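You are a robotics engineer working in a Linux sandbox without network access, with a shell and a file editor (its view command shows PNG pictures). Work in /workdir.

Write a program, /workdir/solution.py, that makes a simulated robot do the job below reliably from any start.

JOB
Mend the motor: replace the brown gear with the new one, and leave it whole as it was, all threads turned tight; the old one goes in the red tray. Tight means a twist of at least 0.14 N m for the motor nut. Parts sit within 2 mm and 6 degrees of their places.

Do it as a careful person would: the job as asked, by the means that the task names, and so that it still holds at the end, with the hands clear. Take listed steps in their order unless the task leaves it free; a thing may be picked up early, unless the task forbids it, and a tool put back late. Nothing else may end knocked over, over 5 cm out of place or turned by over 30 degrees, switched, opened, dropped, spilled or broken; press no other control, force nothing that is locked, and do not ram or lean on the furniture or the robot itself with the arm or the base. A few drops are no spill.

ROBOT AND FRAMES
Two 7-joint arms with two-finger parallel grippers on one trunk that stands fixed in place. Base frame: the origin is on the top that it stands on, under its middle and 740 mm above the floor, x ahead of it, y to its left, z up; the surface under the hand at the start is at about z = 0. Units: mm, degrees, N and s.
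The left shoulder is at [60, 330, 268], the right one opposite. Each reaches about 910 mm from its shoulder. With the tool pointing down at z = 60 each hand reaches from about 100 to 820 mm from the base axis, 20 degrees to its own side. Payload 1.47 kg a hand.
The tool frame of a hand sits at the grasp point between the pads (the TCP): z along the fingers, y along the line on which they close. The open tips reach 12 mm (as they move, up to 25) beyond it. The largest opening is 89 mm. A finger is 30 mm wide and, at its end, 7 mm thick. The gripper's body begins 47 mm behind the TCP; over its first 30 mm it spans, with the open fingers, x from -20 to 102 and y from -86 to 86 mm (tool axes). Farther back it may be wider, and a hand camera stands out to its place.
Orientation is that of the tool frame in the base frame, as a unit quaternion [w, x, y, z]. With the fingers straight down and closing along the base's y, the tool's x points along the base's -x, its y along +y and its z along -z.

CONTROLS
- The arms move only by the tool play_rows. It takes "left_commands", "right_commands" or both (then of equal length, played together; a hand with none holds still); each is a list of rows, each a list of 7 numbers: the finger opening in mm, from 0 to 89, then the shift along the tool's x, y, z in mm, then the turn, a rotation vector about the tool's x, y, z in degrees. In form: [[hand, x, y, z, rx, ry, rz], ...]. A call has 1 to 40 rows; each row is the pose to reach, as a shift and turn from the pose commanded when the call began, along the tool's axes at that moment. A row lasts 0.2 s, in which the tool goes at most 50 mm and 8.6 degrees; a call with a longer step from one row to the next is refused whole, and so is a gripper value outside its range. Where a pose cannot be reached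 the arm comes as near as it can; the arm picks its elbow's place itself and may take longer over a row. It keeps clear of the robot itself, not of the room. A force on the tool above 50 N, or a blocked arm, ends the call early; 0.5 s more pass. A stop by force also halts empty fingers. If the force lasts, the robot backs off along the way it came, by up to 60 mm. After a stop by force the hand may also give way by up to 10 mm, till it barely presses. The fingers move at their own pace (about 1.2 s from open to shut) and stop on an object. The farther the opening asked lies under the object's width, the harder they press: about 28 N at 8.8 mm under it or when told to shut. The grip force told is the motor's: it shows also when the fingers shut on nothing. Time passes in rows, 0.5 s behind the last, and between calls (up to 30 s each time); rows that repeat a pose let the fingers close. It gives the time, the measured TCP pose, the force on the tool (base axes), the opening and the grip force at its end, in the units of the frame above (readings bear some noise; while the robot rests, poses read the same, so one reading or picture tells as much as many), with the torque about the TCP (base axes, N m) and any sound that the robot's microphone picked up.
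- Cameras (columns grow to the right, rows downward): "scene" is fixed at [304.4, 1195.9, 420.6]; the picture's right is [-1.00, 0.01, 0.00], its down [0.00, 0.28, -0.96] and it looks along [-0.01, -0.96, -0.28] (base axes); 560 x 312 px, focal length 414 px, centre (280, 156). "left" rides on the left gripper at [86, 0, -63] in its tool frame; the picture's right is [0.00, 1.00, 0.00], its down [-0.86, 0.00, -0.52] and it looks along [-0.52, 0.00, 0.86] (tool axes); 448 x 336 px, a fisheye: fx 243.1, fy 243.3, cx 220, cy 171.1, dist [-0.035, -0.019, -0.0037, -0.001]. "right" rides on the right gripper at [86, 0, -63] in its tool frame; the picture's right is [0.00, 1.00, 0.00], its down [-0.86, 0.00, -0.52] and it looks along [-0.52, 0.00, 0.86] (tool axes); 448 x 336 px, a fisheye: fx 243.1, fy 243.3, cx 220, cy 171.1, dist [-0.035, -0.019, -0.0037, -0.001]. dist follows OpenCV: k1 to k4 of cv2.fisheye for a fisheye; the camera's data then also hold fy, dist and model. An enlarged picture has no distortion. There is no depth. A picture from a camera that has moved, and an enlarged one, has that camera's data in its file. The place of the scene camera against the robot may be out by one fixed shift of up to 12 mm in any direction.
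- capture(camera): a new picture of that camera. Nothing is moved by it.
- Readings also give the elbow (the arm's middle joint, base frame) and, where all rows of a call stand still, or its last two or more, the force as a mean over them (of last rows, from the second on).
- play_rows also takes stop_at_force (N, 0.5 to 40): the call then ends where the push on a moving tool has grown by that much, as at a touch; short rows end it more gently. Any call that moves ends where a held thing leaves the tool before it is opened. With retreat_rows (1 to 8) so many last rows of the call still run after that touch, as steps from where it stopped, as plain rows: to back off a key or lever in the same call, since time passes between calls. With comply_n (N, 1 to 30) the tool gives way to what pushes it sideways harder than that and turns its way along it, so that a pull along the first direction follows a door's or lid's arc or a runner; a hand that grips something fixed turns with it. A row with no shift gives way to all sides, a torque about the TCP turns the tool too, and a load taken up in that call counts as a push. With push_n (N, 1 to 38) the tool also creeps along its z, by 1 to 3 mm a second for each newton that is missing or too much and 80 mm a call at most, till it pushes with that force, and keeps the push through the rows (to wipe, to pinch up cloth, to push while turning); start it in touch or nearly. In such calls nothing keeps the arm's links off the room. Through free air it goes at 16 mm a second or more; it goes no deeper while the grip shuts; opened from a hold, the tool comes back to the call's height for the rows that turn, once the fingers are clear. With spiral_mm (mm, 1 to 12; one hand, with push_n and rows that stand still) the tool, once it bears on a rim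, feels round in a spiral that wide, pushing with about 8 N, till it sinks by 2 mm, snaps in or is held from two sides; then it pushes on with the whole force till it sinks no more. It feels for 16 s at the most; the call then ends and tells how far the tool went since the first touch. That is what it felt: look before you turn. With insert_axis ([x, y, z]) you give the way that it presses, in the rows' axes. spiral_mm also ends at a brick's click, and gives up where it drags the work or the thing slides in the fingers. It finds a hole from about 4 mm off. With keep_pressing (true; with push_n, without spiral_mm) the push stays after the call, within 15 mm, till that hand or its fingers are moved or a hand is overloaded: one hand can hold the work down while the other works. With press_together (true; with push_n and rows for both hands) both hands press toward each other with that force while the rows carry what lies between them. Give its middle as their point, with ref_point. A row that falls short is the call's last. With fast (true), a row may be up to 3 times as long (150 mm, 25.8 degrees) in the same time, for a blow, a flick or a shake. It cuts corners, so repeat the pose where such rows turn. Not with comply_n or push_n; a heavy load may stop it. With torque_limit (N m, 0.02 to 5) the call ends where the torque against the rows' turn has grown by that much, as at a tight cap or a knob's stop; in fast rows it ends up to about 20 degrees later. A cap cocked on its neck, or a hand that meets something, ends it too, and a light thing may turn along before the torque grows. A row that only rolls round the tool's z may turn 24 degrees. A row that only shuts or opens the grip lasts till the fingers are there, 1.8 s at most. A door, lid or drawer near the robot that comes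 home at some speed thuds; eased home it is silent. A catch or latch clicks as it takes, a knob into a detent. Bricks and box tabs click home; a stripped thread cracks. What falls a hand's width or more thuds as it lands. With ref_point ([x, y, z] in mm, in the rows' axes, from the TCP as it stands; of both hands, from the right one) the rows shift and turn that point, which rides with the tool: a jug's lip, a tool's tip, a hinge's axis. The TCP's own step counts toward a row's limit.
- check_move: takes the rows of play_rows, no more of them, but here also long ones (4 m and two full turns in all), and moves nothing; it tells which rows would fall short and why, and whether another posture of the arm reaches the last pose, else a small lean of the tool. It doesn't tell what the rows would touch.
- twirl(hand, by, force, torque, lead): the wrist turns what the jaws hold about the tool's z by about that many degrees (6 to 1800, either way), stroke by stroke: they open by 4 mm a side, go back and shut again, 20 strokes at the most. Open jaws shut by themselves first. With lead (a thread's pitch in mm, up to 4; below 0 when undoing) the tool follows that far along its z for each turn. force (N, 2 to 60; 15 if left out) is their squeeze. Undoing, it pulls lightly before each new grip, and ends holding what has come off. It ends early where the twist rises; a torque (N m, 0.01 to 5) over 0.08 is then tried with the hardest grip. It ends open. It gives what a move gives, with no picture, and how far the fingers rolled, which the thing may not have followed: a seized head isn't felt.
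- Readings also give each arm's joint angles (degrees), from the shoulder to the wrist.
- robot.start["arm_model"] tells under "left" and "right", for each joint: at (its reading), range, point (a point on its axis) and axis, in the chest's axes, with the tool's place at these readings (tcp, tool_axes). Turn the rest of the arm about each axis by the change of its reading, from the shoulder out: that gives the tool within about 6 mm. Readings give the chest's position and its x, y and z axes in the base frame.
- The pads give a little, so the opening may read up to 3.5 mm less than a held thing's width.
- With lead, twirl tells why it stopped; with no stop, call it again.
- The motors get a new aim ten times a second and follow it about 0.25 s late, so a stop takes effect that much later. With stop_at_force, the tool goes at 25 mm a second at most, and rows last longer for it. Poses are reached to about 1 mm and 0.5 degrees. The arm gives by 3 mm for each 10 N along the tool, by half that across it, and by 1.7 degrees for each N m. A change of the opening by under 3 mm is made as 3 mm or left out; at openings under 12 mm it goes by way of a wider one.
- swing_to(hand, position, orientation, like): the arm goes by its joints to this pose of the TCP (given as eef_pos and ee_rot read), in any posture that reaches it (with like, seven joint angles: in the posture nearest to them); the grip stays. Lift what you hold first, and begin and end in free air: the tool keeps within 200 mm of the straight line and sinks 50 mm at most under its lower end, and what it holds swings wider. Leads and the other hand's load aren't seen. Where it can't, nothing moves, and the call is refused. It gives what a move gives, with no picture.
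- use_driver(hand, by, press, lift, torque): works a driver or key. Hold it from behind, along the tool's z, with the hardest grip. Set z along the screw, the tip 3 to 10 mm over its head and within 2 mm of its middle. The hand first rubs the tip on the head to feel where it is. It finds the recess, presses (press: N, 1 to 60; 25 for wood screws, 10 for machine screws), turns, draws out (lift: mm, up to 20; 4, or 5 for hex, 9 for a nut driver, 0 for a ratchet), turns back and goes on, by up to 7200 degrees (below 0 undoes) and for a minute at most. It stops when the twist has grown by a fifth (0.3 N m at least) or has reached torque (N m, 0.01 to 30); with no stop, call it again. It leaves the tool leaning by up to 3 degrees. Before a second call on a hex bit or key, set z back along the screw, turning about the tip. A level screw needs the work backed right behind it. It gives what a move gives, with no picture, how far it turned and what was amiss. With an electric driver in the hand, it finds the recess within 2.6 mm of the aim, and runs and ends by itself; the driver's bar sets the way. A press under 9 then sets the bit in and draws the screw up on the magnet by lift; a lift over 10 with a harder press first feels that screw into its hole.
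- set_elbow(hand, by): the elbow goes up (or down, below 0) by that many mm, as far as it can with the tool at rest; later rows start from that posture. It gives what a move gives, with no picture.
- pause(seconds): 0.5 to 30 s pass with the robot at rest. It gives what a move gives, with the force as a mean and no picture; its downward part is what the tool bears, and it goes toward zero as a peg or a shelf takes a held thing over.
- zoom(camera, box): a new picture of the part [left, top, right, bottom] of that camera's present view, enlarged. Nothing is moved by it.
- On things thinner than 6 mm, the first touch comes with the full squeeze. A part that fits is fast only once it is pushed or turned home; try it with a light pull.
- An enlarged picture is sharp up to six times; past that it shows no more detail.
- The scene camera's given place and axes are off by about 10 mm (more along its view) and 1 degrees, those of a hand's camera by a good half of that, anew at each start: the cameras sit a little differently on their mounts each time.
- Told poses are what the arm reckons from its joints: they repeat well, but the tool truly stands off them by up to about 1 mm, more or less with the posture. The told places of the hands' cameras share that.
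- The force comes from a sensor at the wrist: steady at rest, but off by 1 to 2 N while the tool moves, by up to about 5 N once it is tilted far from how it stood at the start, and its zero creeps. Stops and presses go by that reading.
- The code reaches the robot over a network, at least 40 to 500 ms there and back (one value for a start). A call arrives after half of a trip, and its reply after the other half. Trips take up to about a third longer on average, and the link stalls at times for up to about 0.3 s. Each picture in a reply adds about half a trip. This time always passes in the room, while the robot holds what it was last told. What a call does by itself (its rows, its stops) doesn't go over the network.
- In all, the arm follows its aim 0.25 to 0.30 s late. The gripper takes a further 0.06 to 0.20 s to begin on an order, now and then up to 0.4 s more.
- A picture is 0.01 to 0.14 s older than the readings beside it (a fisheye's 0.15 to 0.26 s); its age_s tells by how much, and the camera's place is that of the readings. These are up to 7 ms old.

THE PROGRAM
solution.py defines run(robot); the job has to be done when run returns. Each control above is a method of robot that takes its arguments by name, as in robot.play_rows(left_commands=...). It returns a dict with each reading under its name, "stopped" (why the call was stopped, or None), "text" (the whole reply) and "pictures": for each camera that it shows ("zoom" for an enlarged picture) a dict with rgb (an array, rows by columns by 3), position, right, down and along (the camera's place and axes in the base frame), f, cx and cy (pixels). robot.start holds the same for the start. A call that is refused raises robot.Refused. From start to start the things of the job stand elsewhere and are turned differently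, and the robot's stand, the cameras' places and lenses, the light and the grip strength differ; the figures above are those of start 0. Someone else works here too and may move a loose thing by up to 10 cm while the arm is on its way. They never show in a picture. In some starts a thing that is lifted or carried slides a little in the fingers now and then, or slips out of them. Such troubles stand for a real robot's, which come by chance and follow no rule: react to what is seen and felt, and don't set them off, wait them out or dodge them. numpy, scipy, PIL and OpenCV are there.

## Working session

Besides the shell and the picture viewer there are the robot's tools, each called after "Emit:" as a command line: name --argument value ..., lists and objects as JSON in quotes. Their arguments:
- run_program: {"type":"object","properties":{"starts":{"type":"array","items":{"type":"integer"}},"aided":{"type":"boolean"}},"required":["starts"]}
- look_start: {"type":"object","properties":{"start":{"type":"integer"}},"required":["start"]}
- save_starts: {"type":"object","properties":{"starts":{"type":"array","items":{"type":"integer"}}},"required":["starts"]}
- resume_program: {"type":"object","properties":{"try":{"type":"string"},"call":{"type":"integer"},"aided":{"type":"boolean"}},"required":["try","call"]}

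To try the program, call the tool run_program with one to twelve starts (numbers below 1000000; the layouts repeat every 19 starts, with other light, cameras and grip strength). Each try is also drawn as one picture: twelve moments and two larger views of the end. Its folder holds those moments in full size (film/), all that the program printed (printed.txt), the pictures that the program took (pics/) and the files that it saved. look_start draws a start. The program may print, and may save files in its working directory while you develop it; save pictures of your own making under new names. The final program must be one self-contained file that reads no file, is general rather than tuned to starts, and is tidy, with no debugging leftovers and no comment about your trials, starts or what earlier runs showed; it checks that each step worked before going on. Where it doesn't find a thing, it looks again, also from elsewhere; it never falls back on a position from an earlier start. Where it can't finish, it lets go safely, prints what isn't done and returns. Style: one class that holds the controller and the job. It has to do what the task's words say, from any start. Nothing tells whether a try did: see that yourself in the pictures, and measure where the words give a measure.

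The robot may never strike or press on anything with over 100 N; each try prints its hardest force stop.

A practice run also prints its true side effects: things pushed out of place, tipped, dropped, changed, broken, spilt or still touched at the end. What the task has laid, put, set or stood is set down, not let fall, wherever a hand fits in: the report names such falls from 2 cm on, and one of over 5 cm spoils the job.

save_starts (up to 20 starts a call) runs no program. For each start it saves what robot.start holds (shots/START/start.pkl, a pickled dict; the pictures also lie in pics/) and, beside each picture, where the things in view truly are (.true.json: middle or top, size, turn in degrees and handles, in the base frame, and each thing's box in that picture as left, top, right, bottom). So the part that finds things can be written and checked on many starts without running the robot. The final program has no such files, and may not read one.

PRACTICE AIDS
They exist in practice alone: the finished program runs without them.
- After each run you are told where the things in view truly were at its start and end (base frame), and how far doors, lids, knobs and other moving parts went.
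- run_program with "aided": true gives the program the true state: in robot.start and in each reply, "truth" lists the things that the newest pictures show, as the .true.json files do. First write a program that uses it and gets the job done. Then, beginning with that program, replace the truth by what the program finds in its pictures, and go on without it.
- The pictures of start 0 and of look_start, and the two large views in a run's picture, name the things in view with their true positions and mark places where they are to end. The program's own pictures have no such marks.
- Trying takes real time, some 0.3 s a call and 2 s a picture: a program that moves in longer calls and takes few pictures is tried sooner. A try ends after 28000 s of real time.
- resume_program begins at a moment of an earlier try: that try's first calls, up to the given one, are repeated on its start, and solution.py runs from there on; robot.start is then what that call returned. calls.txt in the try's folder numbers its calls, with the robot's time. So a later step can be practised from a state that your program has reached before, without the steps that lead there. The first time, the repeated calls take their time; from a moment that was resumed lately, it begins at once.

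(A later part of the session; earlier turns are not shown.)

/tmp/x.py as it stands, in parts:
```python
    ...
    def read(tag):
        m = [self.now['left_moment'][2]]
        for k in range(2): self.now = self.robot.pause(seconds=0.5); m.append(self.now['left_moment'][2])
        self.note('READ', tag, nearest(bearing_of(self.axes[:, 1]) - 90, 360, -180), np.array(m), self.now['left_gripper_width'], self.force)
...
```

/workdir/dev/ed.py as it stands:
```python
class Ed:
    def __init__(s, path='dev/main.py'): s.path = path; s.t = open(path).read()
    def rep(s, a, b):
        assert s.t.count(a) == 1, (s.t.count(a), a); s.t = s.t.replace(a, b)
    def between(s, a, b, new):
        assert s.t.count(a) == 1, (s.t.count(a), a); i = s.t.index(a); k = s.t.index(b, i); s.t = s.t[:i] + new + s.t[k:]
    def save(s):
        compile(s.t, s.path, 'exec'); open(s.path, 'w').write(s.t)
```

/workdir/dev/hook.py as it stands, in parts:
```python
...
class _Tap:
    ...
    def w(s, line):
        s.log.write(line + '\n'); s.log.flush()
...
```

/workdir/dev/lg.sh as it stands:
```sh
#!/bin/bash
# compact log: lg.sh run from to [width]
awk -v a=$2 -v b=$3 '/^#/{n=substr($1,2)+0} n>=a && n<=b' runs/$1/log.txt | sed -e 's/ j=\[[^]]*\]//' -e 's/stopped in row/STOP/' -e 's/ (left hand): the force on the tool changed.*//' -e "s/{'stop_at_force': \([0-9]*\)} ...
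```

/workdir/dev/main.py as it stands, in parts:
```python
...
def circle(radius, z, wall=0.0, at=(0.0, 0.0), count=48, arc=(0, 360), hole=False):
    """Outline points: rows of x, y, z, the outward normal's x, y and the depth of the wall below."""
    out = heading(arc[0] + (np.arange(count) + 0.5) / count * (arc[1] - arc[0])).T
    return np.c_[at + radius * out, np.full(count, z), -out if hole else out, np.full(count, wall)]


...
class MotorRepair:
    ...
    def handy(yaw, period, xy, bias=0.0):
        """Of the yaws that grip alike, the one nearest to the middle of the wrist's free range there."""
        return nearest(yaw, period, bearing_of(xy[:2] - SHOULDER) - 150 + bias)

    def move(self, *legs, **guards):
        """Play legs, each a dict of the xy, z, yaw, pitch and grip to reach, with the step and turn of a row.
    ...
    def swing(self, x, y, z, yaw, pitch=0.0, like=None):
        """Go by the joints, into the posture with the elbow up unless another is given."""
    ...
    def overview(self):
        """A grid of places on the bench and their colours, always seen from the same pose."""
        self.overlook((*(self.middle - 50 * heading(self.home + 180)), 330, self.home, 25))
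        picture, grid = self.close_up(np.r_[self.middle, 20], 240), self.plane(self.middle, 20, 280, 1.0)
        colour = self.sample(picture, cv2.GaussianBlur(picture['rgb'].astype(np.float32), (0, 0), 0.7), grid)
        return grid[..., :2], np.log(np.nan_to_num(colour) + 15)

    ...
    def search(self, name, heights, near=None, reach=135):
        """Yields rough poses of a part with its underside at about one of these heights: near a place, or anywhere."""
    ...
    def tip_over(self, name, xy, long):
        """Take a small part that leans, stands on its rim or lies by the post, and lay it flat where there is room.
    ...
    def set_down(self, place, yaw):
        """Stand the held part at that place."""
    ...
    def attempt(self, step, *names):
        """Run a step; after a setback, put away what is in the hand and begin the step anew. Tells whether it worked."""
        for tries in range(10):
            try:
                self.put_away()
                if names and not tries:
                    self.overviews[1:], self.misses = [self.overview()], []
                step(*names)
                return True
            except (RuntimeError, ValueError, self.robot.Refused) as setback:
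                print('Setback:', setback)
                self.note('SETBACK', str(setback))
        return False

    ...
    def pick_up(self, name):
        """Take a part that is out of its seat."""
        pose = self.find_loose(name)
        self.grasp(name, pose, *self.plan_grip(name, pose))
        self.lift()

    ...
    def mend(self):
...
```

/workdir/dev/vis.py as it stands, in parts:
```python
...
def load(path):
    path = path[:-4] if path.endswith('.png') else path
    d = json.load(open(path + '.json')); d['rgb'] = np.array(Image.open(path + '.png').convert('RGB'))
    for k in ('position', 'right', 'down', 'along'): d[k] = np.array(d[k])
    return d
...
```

```bash
cd /workdir; head -c 900 runs/042_start301/calls.txt; echo; grep -n -i "force on\|50 N\|stopped" runs/042_start301/calls.txt | head -5 | cut -c1-200; ls runs/042_start301/pics | grep png | tr '\n' ' '
```

```text
1 2.9 s play_rows
2 4.5 s swing_to
3 5.5 s play_rows
4 5.7 s zoom
5 6.5 s zoom
6 10.6 s play_rows
7 10.8 s zoom
8 13.0 s play_rows
9 13.2 s zoom
10 15.0 s play_rows
11 15.3 s zoom
12 18.1 s play_rows
13 18.3 s zoom
14 19.8 s play_rows
15 24.7 s swing_to
16 25.7 s play_rows
17 25.9 s capture
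18 29.0 s swing_to
19 30.0 s play_rows
20 30.2 s zoom
21 30.6 s zoom
22 32.2 s swing_to
23 33.2 s play_rows
24 33.4 s zoom
25 36.0 s play_rows
26 36.2 s zoom
27 39.3 s play_rows
28 41.2 s play_rows
29 42.6 s play_rows
30 45.4 s play_rows
31 52.0 s play_rows
32 53.2 s play_rows
33 59.5 s play_rows
34 65.7 s play_rows
35 72.3 s play_rows
36 78.9 s play_rows
37 85.5 s play_rows
38 91.8 s play_rows
39 98.2 s play_rows
40 104.6 s play_rows
41 111.2 s play_rows
42 117.6 s play_rows
43 124.0 s play_rows
44 125.4 s play_rows
45 128.7 s play_rows
46 131.2 s play_rows
47 133.2 s play_rows
48 135.2 s play_rows
4
000_left.png 000_right.png 000_scene.png 005_zoom.png 006_zoom.png 009_zoom.png 011_zoom.png 013_zoom.png 016_zoom.png 021_left.png 025_zoom.png 026_zoom.png 029_zoom.png 032_zoom.png 069_zoom.png 074_zoom.png 076_zoom.png 087_zoom.png 092_zoom.png 094_zoom.png 105_zoom.png 109_zoom.png 112_zoom.png 127_zoom.png 131_zoom.png 134_zoom.png 144_zoom.png 146_zoom.png 147_zoom.png 152_zoom.png 154_zoom.png 161_left.png 167_zoom.png 169_left.png 172_zoom.png 174_zoom.png 180_zoom.png 181_zoom.png 192_zoom.png 194_zoom.png 200_zoom.png 205_zoom.png 210_zoom.png 211_zoom.png 213_zoom.png 219_zoom.png 220_zoom.png 232_zoom.png 234_zoom.png 239_zoom.png 240_zoom.png 258_zoom.png 260_zoom.png 265_zoom.png 266_zoom.png 278_zoom.png 280_zoom.png 286_zoom.png 287_zoom.png 297_zoom.png 299_zoom.png 305_zoom.png 306_zoom.png 348_zoom.png 350_zoom.png 352_left.png 
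```

View /workdir/runs/042_start301/film.png

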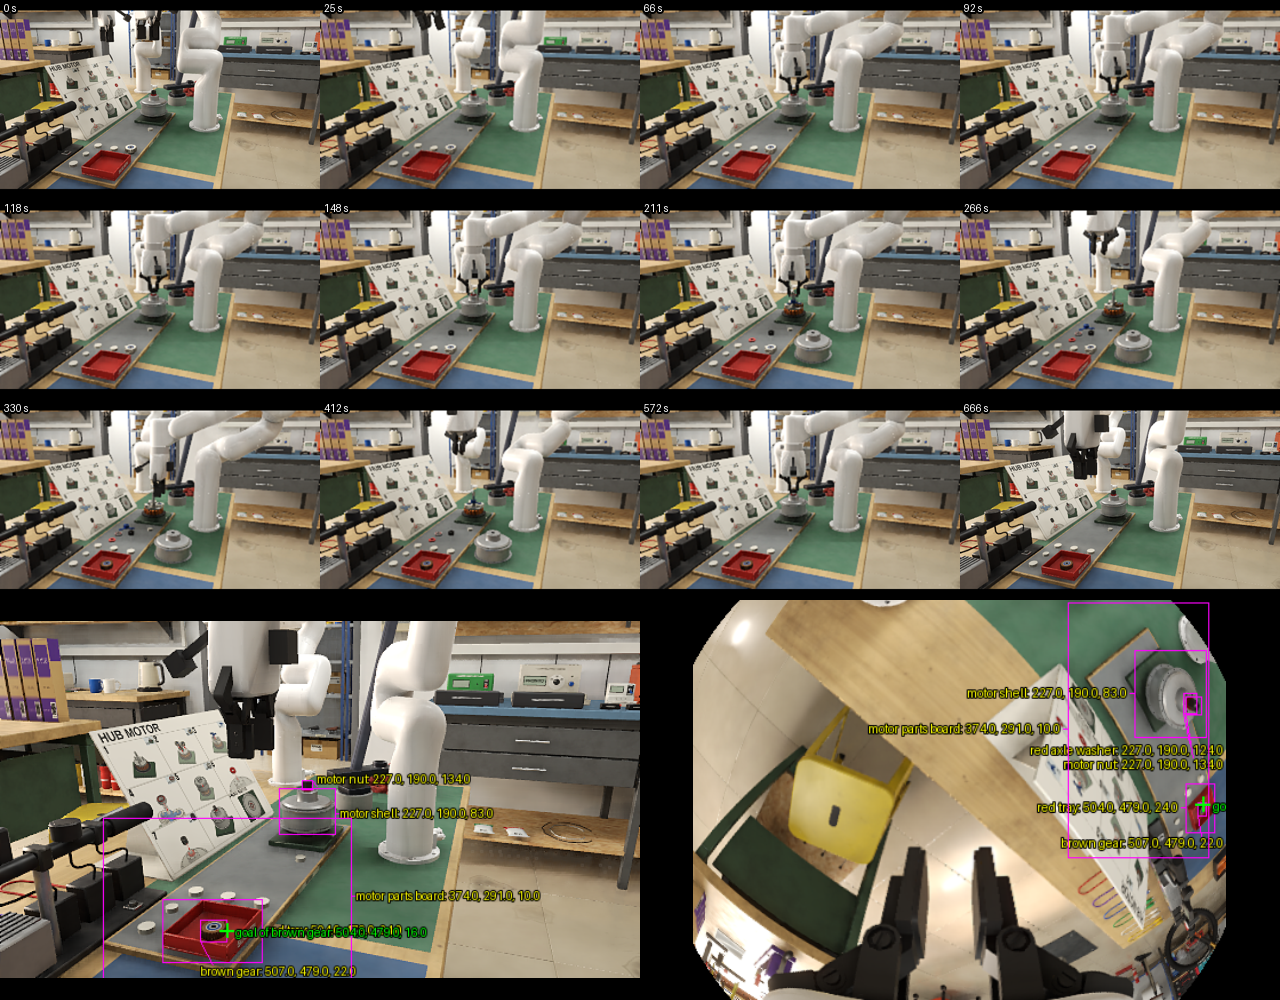

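```bash
cd /workdir; rm -f /tmp/m.png; python3 - <<'E'
from PIL import Image, ImageDraw
import json,glob
ims=[]
for run in ('042_start301','042_start300'):
    fs=sorted(glob.glob(f'runs/{run}/pics/*_zoom.png'))
    fs=[f for f in fs if 190<=int(f.split('/')[-1][:3])<=212][:5]
    for f in fs:
        im=Image.open(f).convert('RGB').resize((300,300)); j=json.load(open(f[:-3]+'json'))
        ImageDraw.Draw(im).text((3,3),run[4:]+' '+f.split('/')[-1][:3]+' '+str([round(v) for v in j['position']]),fill='yellow'); ims.append(im)
    ims+= [Image.new('RGB',(300,300))]*(5-len(fs))
o=Image.new('RGB',(1500,600))
for i,im in enumerate(ims): o.paste(im,(i%5*300,i//5*300))
o.save('/tmp/m.png')
E
sed -n 158,192p runs/042_start301/calls.txt | awk '{printf "%s:%s:%s  ",$1,$2,substr($4,1,4)}'; echo; sed -n 158,192p runs/042_start300/calls.txt | awk '{printf "%s:%s:%s  ",$1,$2,substr($4,1,4)}'
```

```text
158:343.6:zoom  159:345.3:play  160:351.6:play  161:353.4:play  162:356.0:play  163:356.2:zoom  164:358.2:play  165:364.5:play  166:366.4:play  167:369.0:play  168:369.2:zoom  169:370.8:play  170:373.2:swin  171:375.0:play  172:375.2:zoom  173:378.9:zoom  174:381.3:play  175:381.5:zoom  176:383.2:play  177:389.4:play  178:390.8:play  179:394.4:play  180:394.6:zoom  181:395.1:zoom  182:396.6:play  183:398.0:play  184:401.4:play  185:404.0:play  186:405.8:play  187:408.2:play  188:409.0:play  189:410.4:play  190:412.0:swin  191:413.9:play  192:414.2:zoom  
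158:335.5:play  159:341.8:play  160:343.5:play  161:346.0:play  162:346.1:zoom  163:348.6:play  164:354.8:play  165:356.5:play  166:359.4:play  167:359.5:zoom  168:360.9:play  169:362.9:swin  170:364.6:play  171:364.8:zoom  172:368.3:zoom  173:371.4:play  174:371.6:zoom  175:373.2:play  176:379.3:play  177:380.6:play  178:384.5:play  179:384.7:zoom  180:385.2:zoom  181:386.6:play  182:387.9:play  183:391.2:play  184:393.1:play  185:394.8:play  186:397.3:play  187:398.6:play  188:399.7:play  189:402.0:swin  190:403.9:play  191:404.1:zoom  192:406.9:play  
```

View /tmp/m.png

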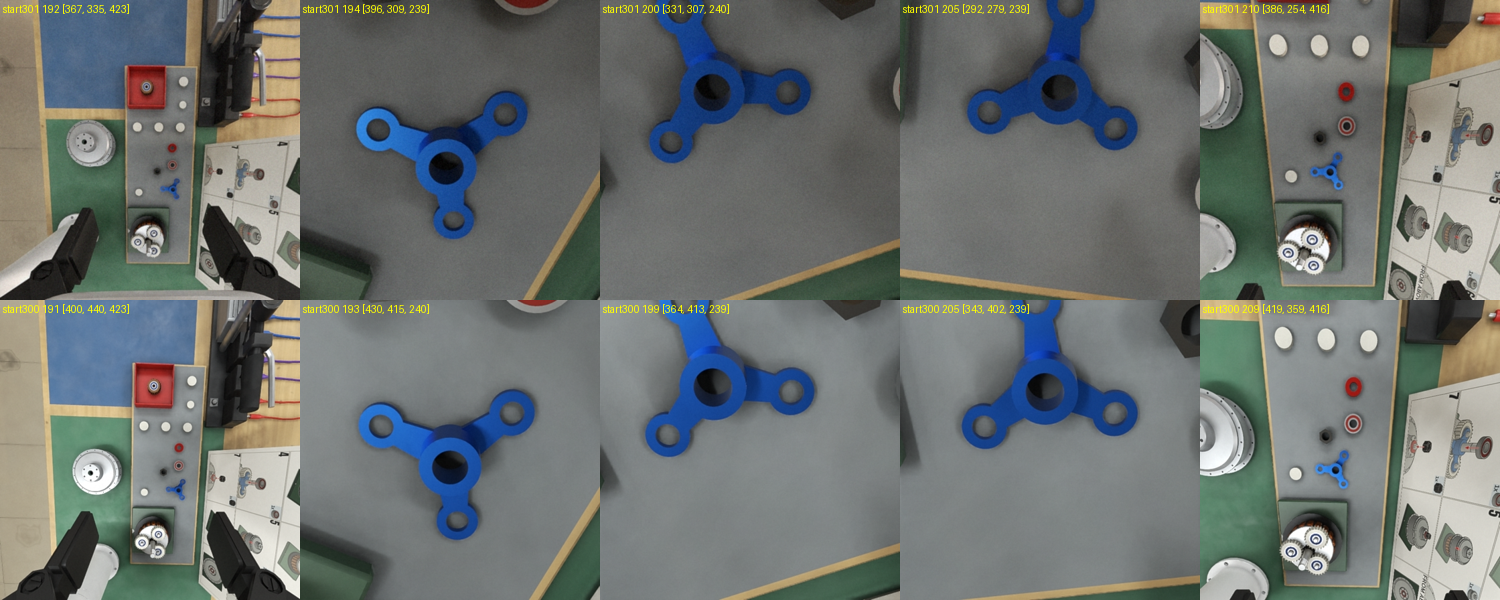

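```bash
cd /workdir; python3 - <<'E'
import sys; sys.path.insert(0,'dev')
from ed import Ed
e=Ed()
e.rep('''                    self.tip_over(name, xy, long)
            yield from map(view, self.search(name, heights))
''','''                    self.tip_over(name, xy, long)
            for xy in self.lying[name][:2] + circle(220, 0, count=7)[:, :2]:
                if self.relief(xy) < 200:
                    yield from map(view, self.search(name, heights[:2], xy))
            yield from map(view, self.search(name, heights))
''')
e.save()
E
cat > dev/far.py <<'E'


# ---- development only: lay parts down far from the motor, to practise finding them
def run(robot):
    tap = _Tap(robot); job = MotorRepair(tap); tap.setbacks = -30
    plain = job.attempt
    places = {'nut': [(-20, -200), (-170, -110)], 'washer': [(-66, -185), (-90, 330)]}
    def attempt(step, *names):
        ok = plain(step, *names)
        name = names[0] if names else None
        if ok and step.__name__ == 'take_off':
            for d in places[name]:
                job.overviews[1:] = [job.overview()]
                job.pick_up(name); xy = job.motor + d
                job.move(dict(z=250)); job.swing(*xy, 250, job.handy(0, 1, xy)); job.set_down(np.r_[xy, 0], job.yaw)
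                job.lying[name][:3] = np.r_[job.motor, 100]
                tap.w(f'    SETBACK PLACED {name} {xy.round()}')
                ok = plain(job.check_on, name); tap.w(f'    SETBACK RESULT {ok}')
                if not ok: return False
            return name != 'washer'
        return ok
    job.attempt = attempt
    try:
        job.mend()
    except Exception as e:
        tap.w(traceback.format_exc()[-900:]); print('FAILED', repr(e), tap.n)
E
cat dev/main.py dev/hook.py dev/far.py | sed "s/print('Setback:', setback)/pass/; s/for tries in range(10)/for tries in range(3)/" > solution.py; python3 -c "compile(open('solution.py').read(),'s','exec')"
```

```text
(no output)
```

Emit:
run_program --starts '[306]' --aided true

```text
start 306: the program ran to its end; ended at 151 s after 62 calls; force stops 0; side effects: hm nut is still touched; picture: runs/043_start306/film.png
truly, at the start (base frame, mm): gear middle [416.0, 426.0, 26.0], turned -135.0 degrees; motor shell middle [227.0, 190.0, 83.0], turned -135.0 degrees; red axle washer middle [227.0, 190.0, 124.0], turned -135.0 degrees; motor nut middle [227.0, 190.0, 134.0], turned -135.0 degrees; red tray top [504.0, 479.0, 16.0], turned -135.0 degrees; hub motor leaflet middle [435.0, 57.0, 133.0], turned -135.0 degrees; motor core middle [227.0, 190.0, 74.0], turned -135.0 degrees; red tray middle [504.0, 479.0, 24.0], turned -135.0 degrees; motor parts board middle [373.0, 291.0, 10.0], turned -135.0 degrees
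truly, at the end (base frame, mm): gear middle [416.0, 426.0, 26.0], turned -135.0 degrees; motor shell middle [227.0, 190.0, 83.0], turned -135.0 degrees; red axle washer middle [227.0, 190.0, 125.0], turned -135.0 degrees; motor nut middle [207.0, -10.0, 43.0], turned -67.0 degrees; red tray top [504.0, 479.0, 16.0], turned -135.0 degrees; motor core middle [227.0, 190.0, 74.0], turned -135.0 degrees; hub motor leaflet middle [438.0, 53.0, 133.0], turned -134.0 degrees; motor parts board middle [373.0, 291.0, 10.0], turned -135.0 degrees; red t-shirt middle [-225.0, -95.0, 30.0], its own corners (two of the hem, then the upper outer ends) [[-108.0, -109.0, 3.0], [-230.0, -37.0, 2.0], [-241.0, -54.0, 14.0], [-174.0, -161.0, 1.0]], the middle of its top edge [-292.0, -77.0, 5.0], 19% lying open
FAILED RuntimeError('the arm was stopped on its way') 62
```

```bash
cd /workdir; bash dev/lg.sh 043_start306 59 62 170 | head -5; rm -f /tmp/m.png; ls runs/042_start306/pics | grep png | sed -n '62,75p' | tr '\n' ' '; ls runs/043_start306/film
```

```text
#59 t=140.0 play p=[368.7, 296.4, 249.5] y=-133.7 F=[0.1, -0.2, -0.2] Mz=0.01 w=19.2 
#60 t=141.5 swin {'position': [207.66228642554785, -9.734347212961694, 250.0]} p=[206.1, -10.5, 249.9] y=142.7 F=[0.1, -0.6, -0.1] Mz=0.0 w=19.2 
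#61 t=142.7 play p=[207.9, -10.0, 250.0] y=143.2 F=[0.2, -0.2, 0.0] Mz=0.0 w=19.2 
#62 t=151.3 play sf4 p=[207.8, -9.7, 62.1] y=143.2 F=[0.2, -0.1, 0.1] Mz=0.0 w=19.2 STOP 40
Traceback (most recent call last):
299_zoom.png 300_zoom.png 301_zoom.png 302_zoom.png 303_zoom.png 304_zoom.png 305_zoom.png 306_zoom.png 307_zoom.png 308_zoom.png 309_zoom.png 312_zoom.png 313_zoom.png 315_zoom.png 00_0s.png
01_11s.png
02_22s.png
03_38s.png
04_51s.png
05_63s.png
06_76s.png
07_88s.png
08_101s.png
09_120s.png
10_137s.png
11_151s.png
```

View /workdir/runs/043_start306/film.png

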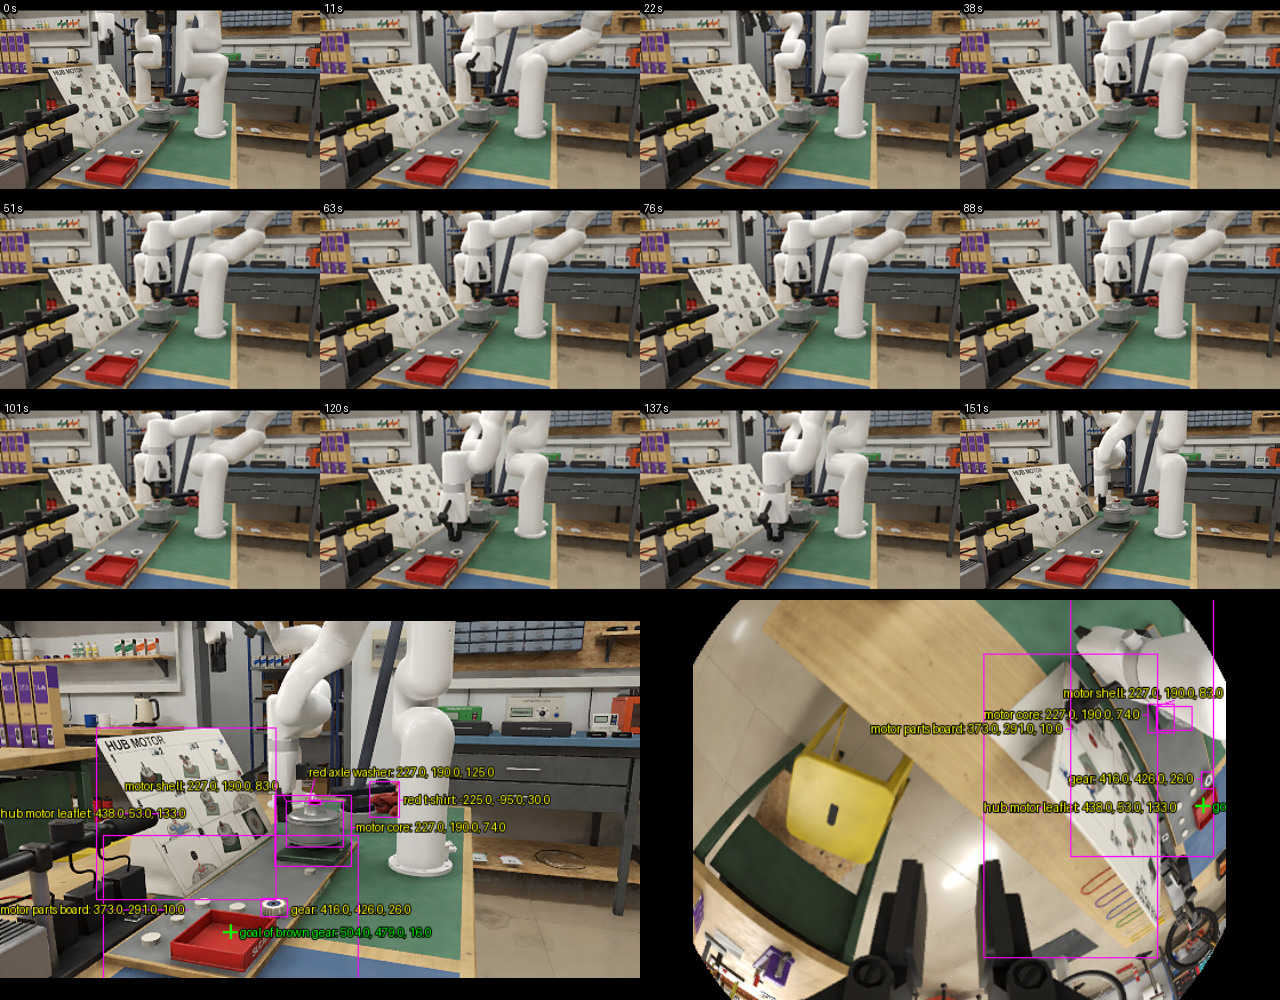

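```bash
cd /workdir; sed -i 's/job.swing(\*xy, 250, job.handy(0, 1, xy))/job.swing(*xy, 250, job.roomiest(name, [(np.r_[xy, 1], job.handy(0, 1, xy, -25))], 15, 40)[1])/; s/(-20, -200), (-170, -110)/(-60, -190), (-190, -110)/' dev/far.py; cat dev/main.py dev/hook.py dev/far.py | sed "s/print('Setback:', setback)/pass/; s/for tries in range(10)/for tries in range(3)/" > solution.py; python3 -c "compile(open('solution.py').read(),'s','exec')"
```

```text
(no output)
```

Emit:
run_program --starts '[306]' --aided true

```text
start 306: the program ran to its end; ended at 148 s after 63 calls; force stops 0; side effects: none; picture: runs/044_start306/film.png
truly, at the start (base frame, mm): gear middle [416.0, 426.0, 26.0], turned -135.0 degrees; motor shell middle [227.0, 190.0, 83.0], turned -135.0 degrees; red axle washer middle [227.0, 190.0, 124.0], turned -135.0 degrees; motor nut middle [227.0, 190.0, 134.0], turned -135.0 degrees; red tray top [504.0, 479.0, 16.0], turned -135.0 degrees; hub motor leaflet middle [435.0, 57.0, 133.0], turned -135.0 degrees; motor core middle [227.0, 190.0, 74.0], turned -135.0 degrees; red tray middle [504.0, 479.0, 24.0], turned -135.0 degrees; motor parts board middle [373.0, 291.0, 10.0], turned -135.0 degrees
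truly, at the end (base frame, mm): gear middle [416.0, 426.0, 26.0], turned -135.0 degrees; motor shell middle [227.0, 190.0, 83.0], turned -135.0 degrees; red axle washer middle [227.0, 190.0, 125.0], turned -135.0 degrees; motor nut middle [326.0, 135.0, 20.0], turned -90.0 degrees; red tray top [504.0, 479.0, 16.0], turned -135.0 degrees; hub motor leaflet middle [435.0, 57.0, 133.0], turned -135.0 degrees; motor core middle [227.0, 190.0, 74.0], turned -135.0 degrees; motor parts board middle [373.0, 291.0, 10.0], turned -135.0 degrees; red plug middle [665.0, 232.0, 6.0], turned 45.0 degrees
FAILED RuntimeError('the nut slipped out of the fingers') 63
```

```bash
cd /workdir; r=$(ls -d runs/*_start306 | tail -1); grep -B1 -n "SETBACK" $r/log.txt | grep -v '^--' | sed -e 's/ j=\[[^]]*\]//' -e 's/F=.*w=/w=/' -e 's/left hand out of reach, approached as far as the arm can//' -e 's/  */ /g' | cut -c1-120
```

```text
(no output)
```

Emit:
run_program --starts '[305]' --aided true

```text
start 305: the program ran to its end; ended at 150 s after 62 calls; force stops 0; side effects: none; picture: runs/045_start305/film.png
truly, at the start (base frame, mm): gear middle [416.0, 426.0, 26.0], turned -135.0 degrees; motor shell middle [227.0, 190.0, 83.0], turned -135.0 degrees; red axle washer middle [227.0, 190.0, 124.0], turned -135.0 degrees; motor nut middle [227.0, 190.0, 134.0], turned -135.0 degrees; red tray top [504.0, 479.0, 16.0], turned -135.0 degrees; hub motor leaflet middle [441.0, 59.0, 133.0], turned -134.0 degrees; red tray middle [504.0, 479.0, 24.0], turned -135.0 degrees; motor core middle [227.0, 190.0, 74.0], turned -135.0 degrees; motor parts board middle [373.0, 291.0, 10.0], turned -135.0 degrees
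truly, at the end (base frame, mm): gear middle [416.0, 426.0, 26.0], turned -135.0 degrees; motor shell middle [227.0, 190.0, 83.0], turned -135.0 degrees; red axle washer middle [227.0, 190.0, 125.0], turned -135.0 degrees; motor nut middle [162.0, 0.0, 8.0], turned 142.0 degrees; red tray top [504.0, 479.0, 16.0], turned -135.0 degrees; motor core middle [227.0, 190.0, 74.0], turned -135.0 degrees; hub motor leaflet middle [441.0, 59.0, 133.0], turned -134.0 degrees; motor parts board middle [373.0, 292.0, 10.0], turned -135.0 degrees
FAILED RuntimeError('the nut slipped out of the fingers') 62
```

```bash
cd /workdir; r=$(ls -d runs/*_start305 | tail -1); grep -B1 -n "SETBACK" $r/log.txt | grep -v '^--' | sed -e 's/ j=\[[^]]*\]//' -e 's/F=.*w=/w=/' -e 's/left hand out of reach, approached as far as the arm can//' -e 's/  */ /g' | cut -c1-120
```

```text
(no output)
```

```bash
cd /workdir; bash dev/lg.sh 045_start305 57 62 190 | head -6;  bash dev/lg.sh 044_start306 59 63 190 | head -4
```

```text
#57 t=139.4 play sf5 p=[366.2, 298.6, 39.2] y=-134.4 F=[-0.2, -0.1, -0.2] Mz=0.0 w=31.9 
#58 t=140.9 play p=[366.3, 298.6, 39.2] y=-134.4 F=[0.1, -0.3, -0.1] Mz=0.01 w=18.6 
#59 t=142.7 play p=[366.4, 298.4, 250.7] y=-134.5 F=[-0.1, -0.3, -0.3] Mz=0.0 w=18.6 
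#60 t=147.3 swin {'position': [165.8957890583139, 1.4301435180745443, 250.0]} p=[166.0, 1.1, 250.0] y=-7.1 F=[0.2, -0.1, -0.2] Mz=0.0 w=0.0 heard: thud | stopped (left hand): the held thing 
#61 t=148.5 paus {'seconds': 0.5} p=[166.0, 1.0, 250.1] y=-7.1 F=[0.1, 0.0, -0.4] Mz=0.0 w=0.0 
#62 t=149.9 play p=[166.0, 1.0, 250.1] y=-7.1 F=[0.1, -0.1, -0.2] Mz=0.0 w=28.1 
#59 t=140.8 play p=[370.1, 297.2, 39.3] y=-133.3 F=[-0.1, -0.2, 0.4] Mz=0.01 w=18.9 
#60 t=142.6 play p=[368.9, 297.6, 250.2] y=-133.3 F=[-0.2, -0.2, 0.0] Mz=0.01 w=18.9 
#61 t=145.2 swin {'position': [167.77977217488095, 0.3317602519829279, 250.0]} p=[312.9, 120.0, 251.0] y=108.3 F=[-0.4, -1.0, 1.5] Mz=0.0 w=0.0 heard: thud | stopped (left hand): the held th
#62 t=146.3 paus {'seconds': 0.5} p=[314.3, 122.3, 251.1] y=109.0 F=[-0.1, -0.5, 0.6] Mz=0.01 w=0.0 
```

```bash
cd /workdir; python3 - <<'E'
t=open('dev/far.py').read()
a=t.index("                job.pick_up(name); xy"); b=t.index("                job.lying[name][:3]")
body=t[a:b]
t=t[:a]+"                xy = job.motor + d\n                try:\n"+''.join('    '+l+'\n' for l in body.splitlines())+"                except RuntimeError as e: tap.w('    SETBACK harness ' + str(e))\n"+t[b:]
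open('dev/far.py','w').write(t)
E
cat dev/main.py dev/hook.py dev/far.py | sed "s/print('Setback:', setback)/pass/; s/for tries in range(10)/for tries in range(4)/" > solution.py; python3 -c "compile(open('solution.py').read(),'s','exec')"
```

```text
(no output)
```

Emit:
run_program --starts '[305]' --aided true

```text
start 305: the program ran to its end; ended at 547 s after 318 calls; force stops 0; side effects: none; picture: runs/046_start305/film.png
truly, at the start (base frame, mm): gear middle [416.0, 426.0, 26.0], turned -135.0 degrees; motor shell middle [227.0, 190.0, 83.0], turned -135.0 degrees; red axle washer middle [227.0, 190.0, 124.0], turned -135.0 degrees; motor nut middle [227.0, 190.0, 134.0], turned -135.0 degrees; red tray top [504.0, 479.0, 16.0], turned -135.0 degrees; hub motor leaflet middle [441.0, 59.0, 133.0], turned -134.0 degrees; red tray middle [504.0, 479.0, 24.0], turned -135.0 degrees; motor core middle [227.0, 190.0, 74.0], turned -135.0 degrees; motor parts board middle [373.0, 291.0, 10.0], turned -135.0 degrees
truly, at the end (base frame, mm): gear middle [416.0, 426.0, 26.0], turned -135.0 degrees; motor shell middle [227.0, 190.0, 83.0], turned -135.0 degrees; red axle washer middle [446.0, 316.0, 15.0], turned 45.0 degrees; motor nut middle [368.0, 298.0, 20.0], turned 16.0 degrees; red tray top [504.0, 479.0, 16.0], turned -135.0 degrees; motor parts board middle [373.0, 291.0, 10.0], turned -135.0 degrees; red tray middle [504.0, 479.0, 24.0], turned -135.0 degrees; hub motor leaflet middle [441.0, 59.0, 133.0], turned -134.0 degrees; motor core middle [227.0, 190.0, 74.0], turned -135.0 degrees; red plug middle [665.0, 232.0, 6.0], turned 45.0 degrees; red plug middle [694.0, 262.0, 6.0], turned 45.0 degrees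; red lead middle [747.0, 180.0, 3.0]
Not done: take off washer, take off shell, take off bearing, take off retainer, find brown gear, take off brown gear, put on new gear, put on retainer, put on bearing, put on shell, put on washer, put on nut, check on brown gear
```

```bash
cd /workdir; r=$(ls -d runs/*_start305 | tail -1); grep -B1 -n "SETBACK" $r/log.txt | grep -v '^--' | sed -e 's/ j=\[[^]]*\]//' -e 's/F=.*w=/w=/' -e 's/left hand out of reach, approached as far as the arm can//' -e 's/  */ /g' | cut -c1-120
```

```text
80-#62 t=152.1 play p=[165.2, 1.2, 72.9] y=-6.9 w=28.5 
81: SETBACK PLACED nut [166. 1.]
170- fit nut loose=1 share=0.90 [365.13 298.12 11.9 75.69 0.29 -0.02] [-1.72 -0.74 -0.1 -0.57 0.29 -0.02]
171: SETBACK RESULT True
186-#129 t=248.5 play p=[35.8, 81.0, 203.5] y=59.1 w=18.6 : row 2 (row 2: the arm would meet the robot's body; short by 
187: SETBACK harness the arm was stopped on its way
188: SETBACK PLACED nut [36. 81.]
202- fit nut loose=1 share=0.82 [366.87 298.41 11.74 76.05 -0.29 0. ] [-0.68 0.46 -0.26 -0.21 -0.29 0. ]
203: SETBACK RESULT True
217-#153 t=287.4 play p=[436.3, 311.9, 174.4] y=-111.2 w=31.9 
218: SETBACK the washer slipped out of the fingers
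258-#182 t=324.7 play p=[423.0, 273.1, 166.9] y=-95.4 w=31.9 
259: SETBACK the washer slipped out of the fingers
308-#220 t=386.1 play p=[434.2, 331.9, 85.4] y=61.1 w=31.9 
309: SETBACK the washer had to be laid flat
328-#235 t=417.1 play p=[172.3, 8.8, 249.4] y=13.8 w=31.9 
329: SETBACK harness the washer slipped out of the fingers
330: SETBACK PLACED washer [160. 6.]
391- fit washer loose=1 share=0.89 [443.66 315.42 11.18 136.26 -0.35 0.39] [-1.1 -0.62 -0.82 0. -0.35 0.39]
392: SETBACK RESULT True
404-#288 t=500.3 play p=[443.4, 315.6, 83.0] y=-111.3 w=31.9 
405: SETBACK harness the washer could not be gripped
406: SETBACK PLACED washer [136. 521.]
447- fit washer loose=1 share=0.88 [444.88 315.93 11.41 -88.74 -0.4 0.36] [-0.15 0.95 -0.59 0. -0.4 0.36]
448: SETBACK RESULT True
```

```bash
cd /workdir; cat dev/main.py dev/hook.py > solution.py
```

```text
(no output)
```

Emit:
run_program --starts '[301]' --aided true

```text
start 301: the program ran to its end; ended at 634 s after 289 calls; force stops 0; side effects: none; picture: runs/047_start301/film.png
truly, at the start (base frame, mm): gear middle [416.0, 426.0, 26.0], turned -135.0 degrees; motor shell middle [227.0, 190.0, 83.0], turned -135.0 degrees; red axle washer middle [227.0, 190.0, 124.0], turned -135.0 degrees; motor nut middle [227.0, 190.0, 134.0], turned -135.0 degrees; red tray top [504.0, 479.0, 16.0], turned -135.0 degrees; hub motor leaflet middle [438.0, 40.0, 133.0], turned -137.0 degrees; motor core middle [227.0, 190.0, 74.0], turned -135.0 degrees; motor parts board middle [373.0, 291.0, 10.0], turned -135.0 degrees; red tray middle [504.0, 479.0, 24.0], turned -135.0 degrees
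truly, at the end (base frame, mm): motor shell middle [227.0, 190.0, 83.0], turned -135.0 degrees; red axle washer middle [227.0, 190.0, 124.0], turned -136.0 degrees; motor nut middle [227.0, 190.0, 134.0], turned 26.0 degrees; brown gear middle [506.0, 478.0, 22.0], turned -135.0 degrees; red tray top [504.0, 479.0, 16.0], turned -135.0 degrees; red tray middle [504.0, 479.0, 24.0], turned -135.0 degrees; motor parts board middle [373.0, 291.0, 10.0], turned -135.0 degrees
The motor is mended.
```

```bash
cd /workdir; python3 - <<'E'
import re,glob,numpy as np
for f in sorted(glob.glob('runs/03[5-9]*/log.txt')+glob.glob('runs/04*/log.txt')):
    L=open(f).read().split('\n')
    for i,l in enumerate(L):
        m=re.search(r' F=\[([^\]]*)\]',l)
        if m and (np.linalg.norm(np.array(m[1].split(','),float))>22 or re.search(r'stopped[^:]*: (?!the force on the tool changed|the held|the torque)',l)):
            print(f[5:-8], re.sub(r' j=\[[^\]]*\]','',l)[:210])
E
```

```text
035_start202 #228 t=469.6 play {'push_n': 8, 'spiral_mm': 3} p=[227.4, 261.1, 147.2] y=-111.2 F=[-0.6, 0.5, 0.9] Mz=0.0 w=23.1 the left tool went since the first touch: [-0.8, 0.8, -12.3] | stopped in row 2 (left hand): it 
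```

```bash
cd /workdir; python3 - <<'E'
import re,difflib
def calls(r):
    c=[l.split() for l in open(f'runs/{r}/calls.txt') if l[0].isdigit()]
    t=[0]+[float(x[1]) for x in c]
    return [(int(x[0]),x[3],round(t[i+1]-t[i],1)) for i,x in enumerate(c)]
A,B=calls('042_start301'),calls('047_start301')
log={int(m[1]):re.sub(r' j=\[[^\]]*\]','',m[2])[:130] for m in re.finditer(r'(?m)^#(\d+) (.*)',open('runs/047_start301/log.txt').read())}
for op,a0,a1,b0,b1 in difflib.SequenceMatcher(None,[x[1] for x in A],[x[1] for x in B],autojunk=False).get_opcodes():
    if op!='equal': print(op,[(x[0],x[1][:4],x[2]) for x in A[a0:a1]],[(x[0],x[1][:4],x[2]) for x in B[b0:b1]])
    else:
        for a,b in zip(A[a0:a1],B[b0:b1]):
            if abs(a[2]-b[2])>0.9 and a[1]!='zoom': print(a,b,log[b[0]])
E
cat runs/0[23]*/log.txt | grep -o "stopped in row [0-9]* ([a-z ]*): [a-z ]*" | sed 's/row [0-9]*//' | sort | uniq -c
```

```text
insert [] [(27, 'play', 3.0)]
(27, 'play_rows', 3.1) (28, 'play_rows', 2.0) t=40.8 play {'stop_at_force': 5} p=[227.1, 189.9, 154.0] y=75.6 F=[0.6, 0.2, 0.3] Mz=0.0 w=30.8 
(29, 'play_rows', 1.4) (30, 'play_rows', 2.8) t=45.2 play  p=[227.1, 190.4, 154.6] y=-104.5 F=[1.2, 0.5, -2.5] Mz=0.02 w=19.2 
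(30, 'play_rows', 2.8) (31, 'play_rows', 1.1) t=46.3 play {'stop_at_force': 7} p=[227.1, 190.4, 154.6] y=-104.8 F=[-1.0, 2.3, 1.0] Mz=0.0 w=19.2 stopped in row 2 (left hand): t
(32, 'play_rows', 1.2) (33, 'play_rows', 6.1) t=59.0 play  p=[227.1, 190.1, 156.3] y=-104.2 F=[4.0, -3.1, -6.8] Mz=0.01 w=18.8 
(36, 'play_rows', 6.6) (37, 'play_rows', 1.2) t=79.6 play {'stop_at_force': 7} p=[227.2, 190.6, 157.9] y=-104.3 F=[0.2, 0.9, 0.1] Mz=0.02 w=18.8 stopped in row 2 (left hand): t
delete [(164, 'play', 2.0), (165, 'play', 6.3), (166, 'play', 1.9), (167, 'play', 2.6), (168, 'zoom', 0.2), (169, 'play', 1.6), (170, 'swin', 2.4), (171, 'play', 1.8), (172, 'zoom', 0.2), (173, 'zoom', 3.7), (174, 'play', 2.4), (175, 'zoom', 0.2), (176, 'play', 1.7), (177, 'play', 6.2), (178, 'play', 1.4), (179, 'play', 3.6), (180, 'zoom', 0.2)] []
      1 stopped in  (left hand): it sank and bears 
     28 stopped in  (left hand): it sank and bears again
      1 stopped in  (left hand): the arm was blocked 
    993 stopped in  (left hand): the force on the tool changed by as much as was asked
      7 stopped in  (left hand): the force on the tool passed its limit at 
     36 stopped in  (left hand): the held thing left the tool
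     45 stopped in  (left hand): the torque grew by the amount asked
      1 stopped in  (right hand): the held thing left the tool
```

```bash
cd /workdir; grep -B2 "passed its limit" runs/0[234]*/log.txt | sed -e 's/ j=\[[^]]*\]//' -e 's/runs.//; s/.log.txt//' -e 's/(left hand): the force on the tool//' -e 's/  */ /g' | cut -c1-190
```

```text
020_start3-#35 t=106.8 play p=[227.7, 189.8, 164.7] y=-105.0 F=[0.1, -0.1, -0.6] Mz=0.0 w=19.2 
020_start3-#36 t=108.1 play {'stop_at_force': 7} p=[228.5, 189.9, 176.5] y=-105.0 F=[0.1, 0.2, -0.6] Mz=0.0 w=19.2 
020_start3:#37 t=111.4 play p=[528.3, 208.6, 109.5] y=-133.8 F=[0.2, 0.1, -0.7] Mz=0.01 w=19.2 stops so far: 1, the hardest at 50 N | stopped in row 14 passed its limit at 50 N (the readings
020_start3-#38 t=112.5 paus {'seconds': 0.5} p=[528.5, 208.8, 110.0] y=-133.8 F=[0.1, 0.1, -0.7] Mz=0.01 w=19.2 stops so far: 1, the hardest at 50 N
020_start3- SETBACK the arm was stopped on its way
020_start3:#39 t=114.0 play p=[529.9, 208.1, 104.0] y=-133.8 F=[0.2, 0.0, -0.6] Mz=0.01 w=19.2 stops so far: 2, the hardest at 50 N | stopped in row 4 passed its limit at 50 N (the readings 
020_start3-#40 t=115.1 paus {'seconds': 0.5} p=[530.0, 208.1, 104.4] y=-133.8 F=[0.1, 0.1, -0.5] Mz=0.01 w=19.2 stops so far: 2, the hardest at 50 N
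020_start3- SETBACK the arm was stopped on its way
020_start3:#41 t=116.5 play p=[530.1, 208.6, 97.7] y=-133.8 F=[0.3, -0.1, -0.7] Mz=0.01 w=19.2 stops so far: 3, the hardest at 50 N | stopped in row 4 passed its limit at 50 N (the readings 
020_start3-#42 t=117.6 paus {'seconds': 0.5} p=[530.0, 208.5, 97.9] y=-134.0 F=[0.5, 0.1, -0.5] Mz=0.01 w=19.2 stops so far: 3, the hardest at 50 N
020_start3- SETBACK the arm was stopped on its way
020_start3:#43 t=119.3 play p=[538.1, 210.0, 80.4] y=-132.1 F=[-1.7, 0.0, 1.9] Mz=0.07 w=19.2 stops so far: 4, the hardest at 58 N | stopped in row 6 passed its limit at 58 N (the readings a
--
028_start1-#74 zoom 
028_start1- newcomers [ 143.74 577.47 354.97 -138.37]
028_start1:#75 t=185.2 play p=[577.4, 355.2, 142.4] y=-13.7 F=[0.5, 0.1, 0.3] Mz=0.0 w=29.1 stops so far: 1, the hardest at 50 N | stopped in row 19 passed its limit at 50 N (the readings ar
--
028_start1-#89 zoom 
028_start1- newcomers [ 134.41 577.76 355.78 -148.67]
028_start1:#90 t=210.5 play p=[577.2, 355.6, 142.1] y=-13.6 F=[0.4, 0.1, 0.3] Mz=0.0 w=28.8 stops so far: 2, the hardest at 50 N | stopped in row 19 passed its limit at 50 N (the readings ar
--
029_start9-#202 t=408.6 play p=[439.7, 361.5, 64.8] y=-13.6 F=[0.0, 0.1, -0.9] Mz=-0.01 w=38.4 
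029_start9-#203 t=411.4 play p=[441.2, 361.8, 65.0] y=-13.6 F=[1.8, -0.2, 0.1] Mz=-0.02 w=38.4 
029_start9:#204 t=412.6 play {'stop_at_force': 3} p=[440.4, 361.3, 63.1] y=-13.9 F=[-1.3, 0.5, 1.0] Mz=-0.06 w=38.4 stops so far: 1, the hardest at 62 N | stopped in row 1 passed its limit a
```

```bash
cd /workdir; python3 dev/build.py; cp dev/main.py dev/main_v8.py; cp solution.py dev/final_v2.py; md5sum solution.py; diff dev/final_v1.py solution.py; grep -n -i -E "trial|start [0-9]|debug|todo|earlier run" solution.py
```

```text
1129 lines; longest 134 ; over 135: 0
a6346bc48acf95867ed93bdc6e314e6f  solution.py
713a714,716
>             for xy in self.lying[name][:2] + circle(220, 0, count=7)[:, :2]:
>                 if self.relief(xy) < 200:
>                     yield from map(view, self.search(name, heights[:2], xy))
```

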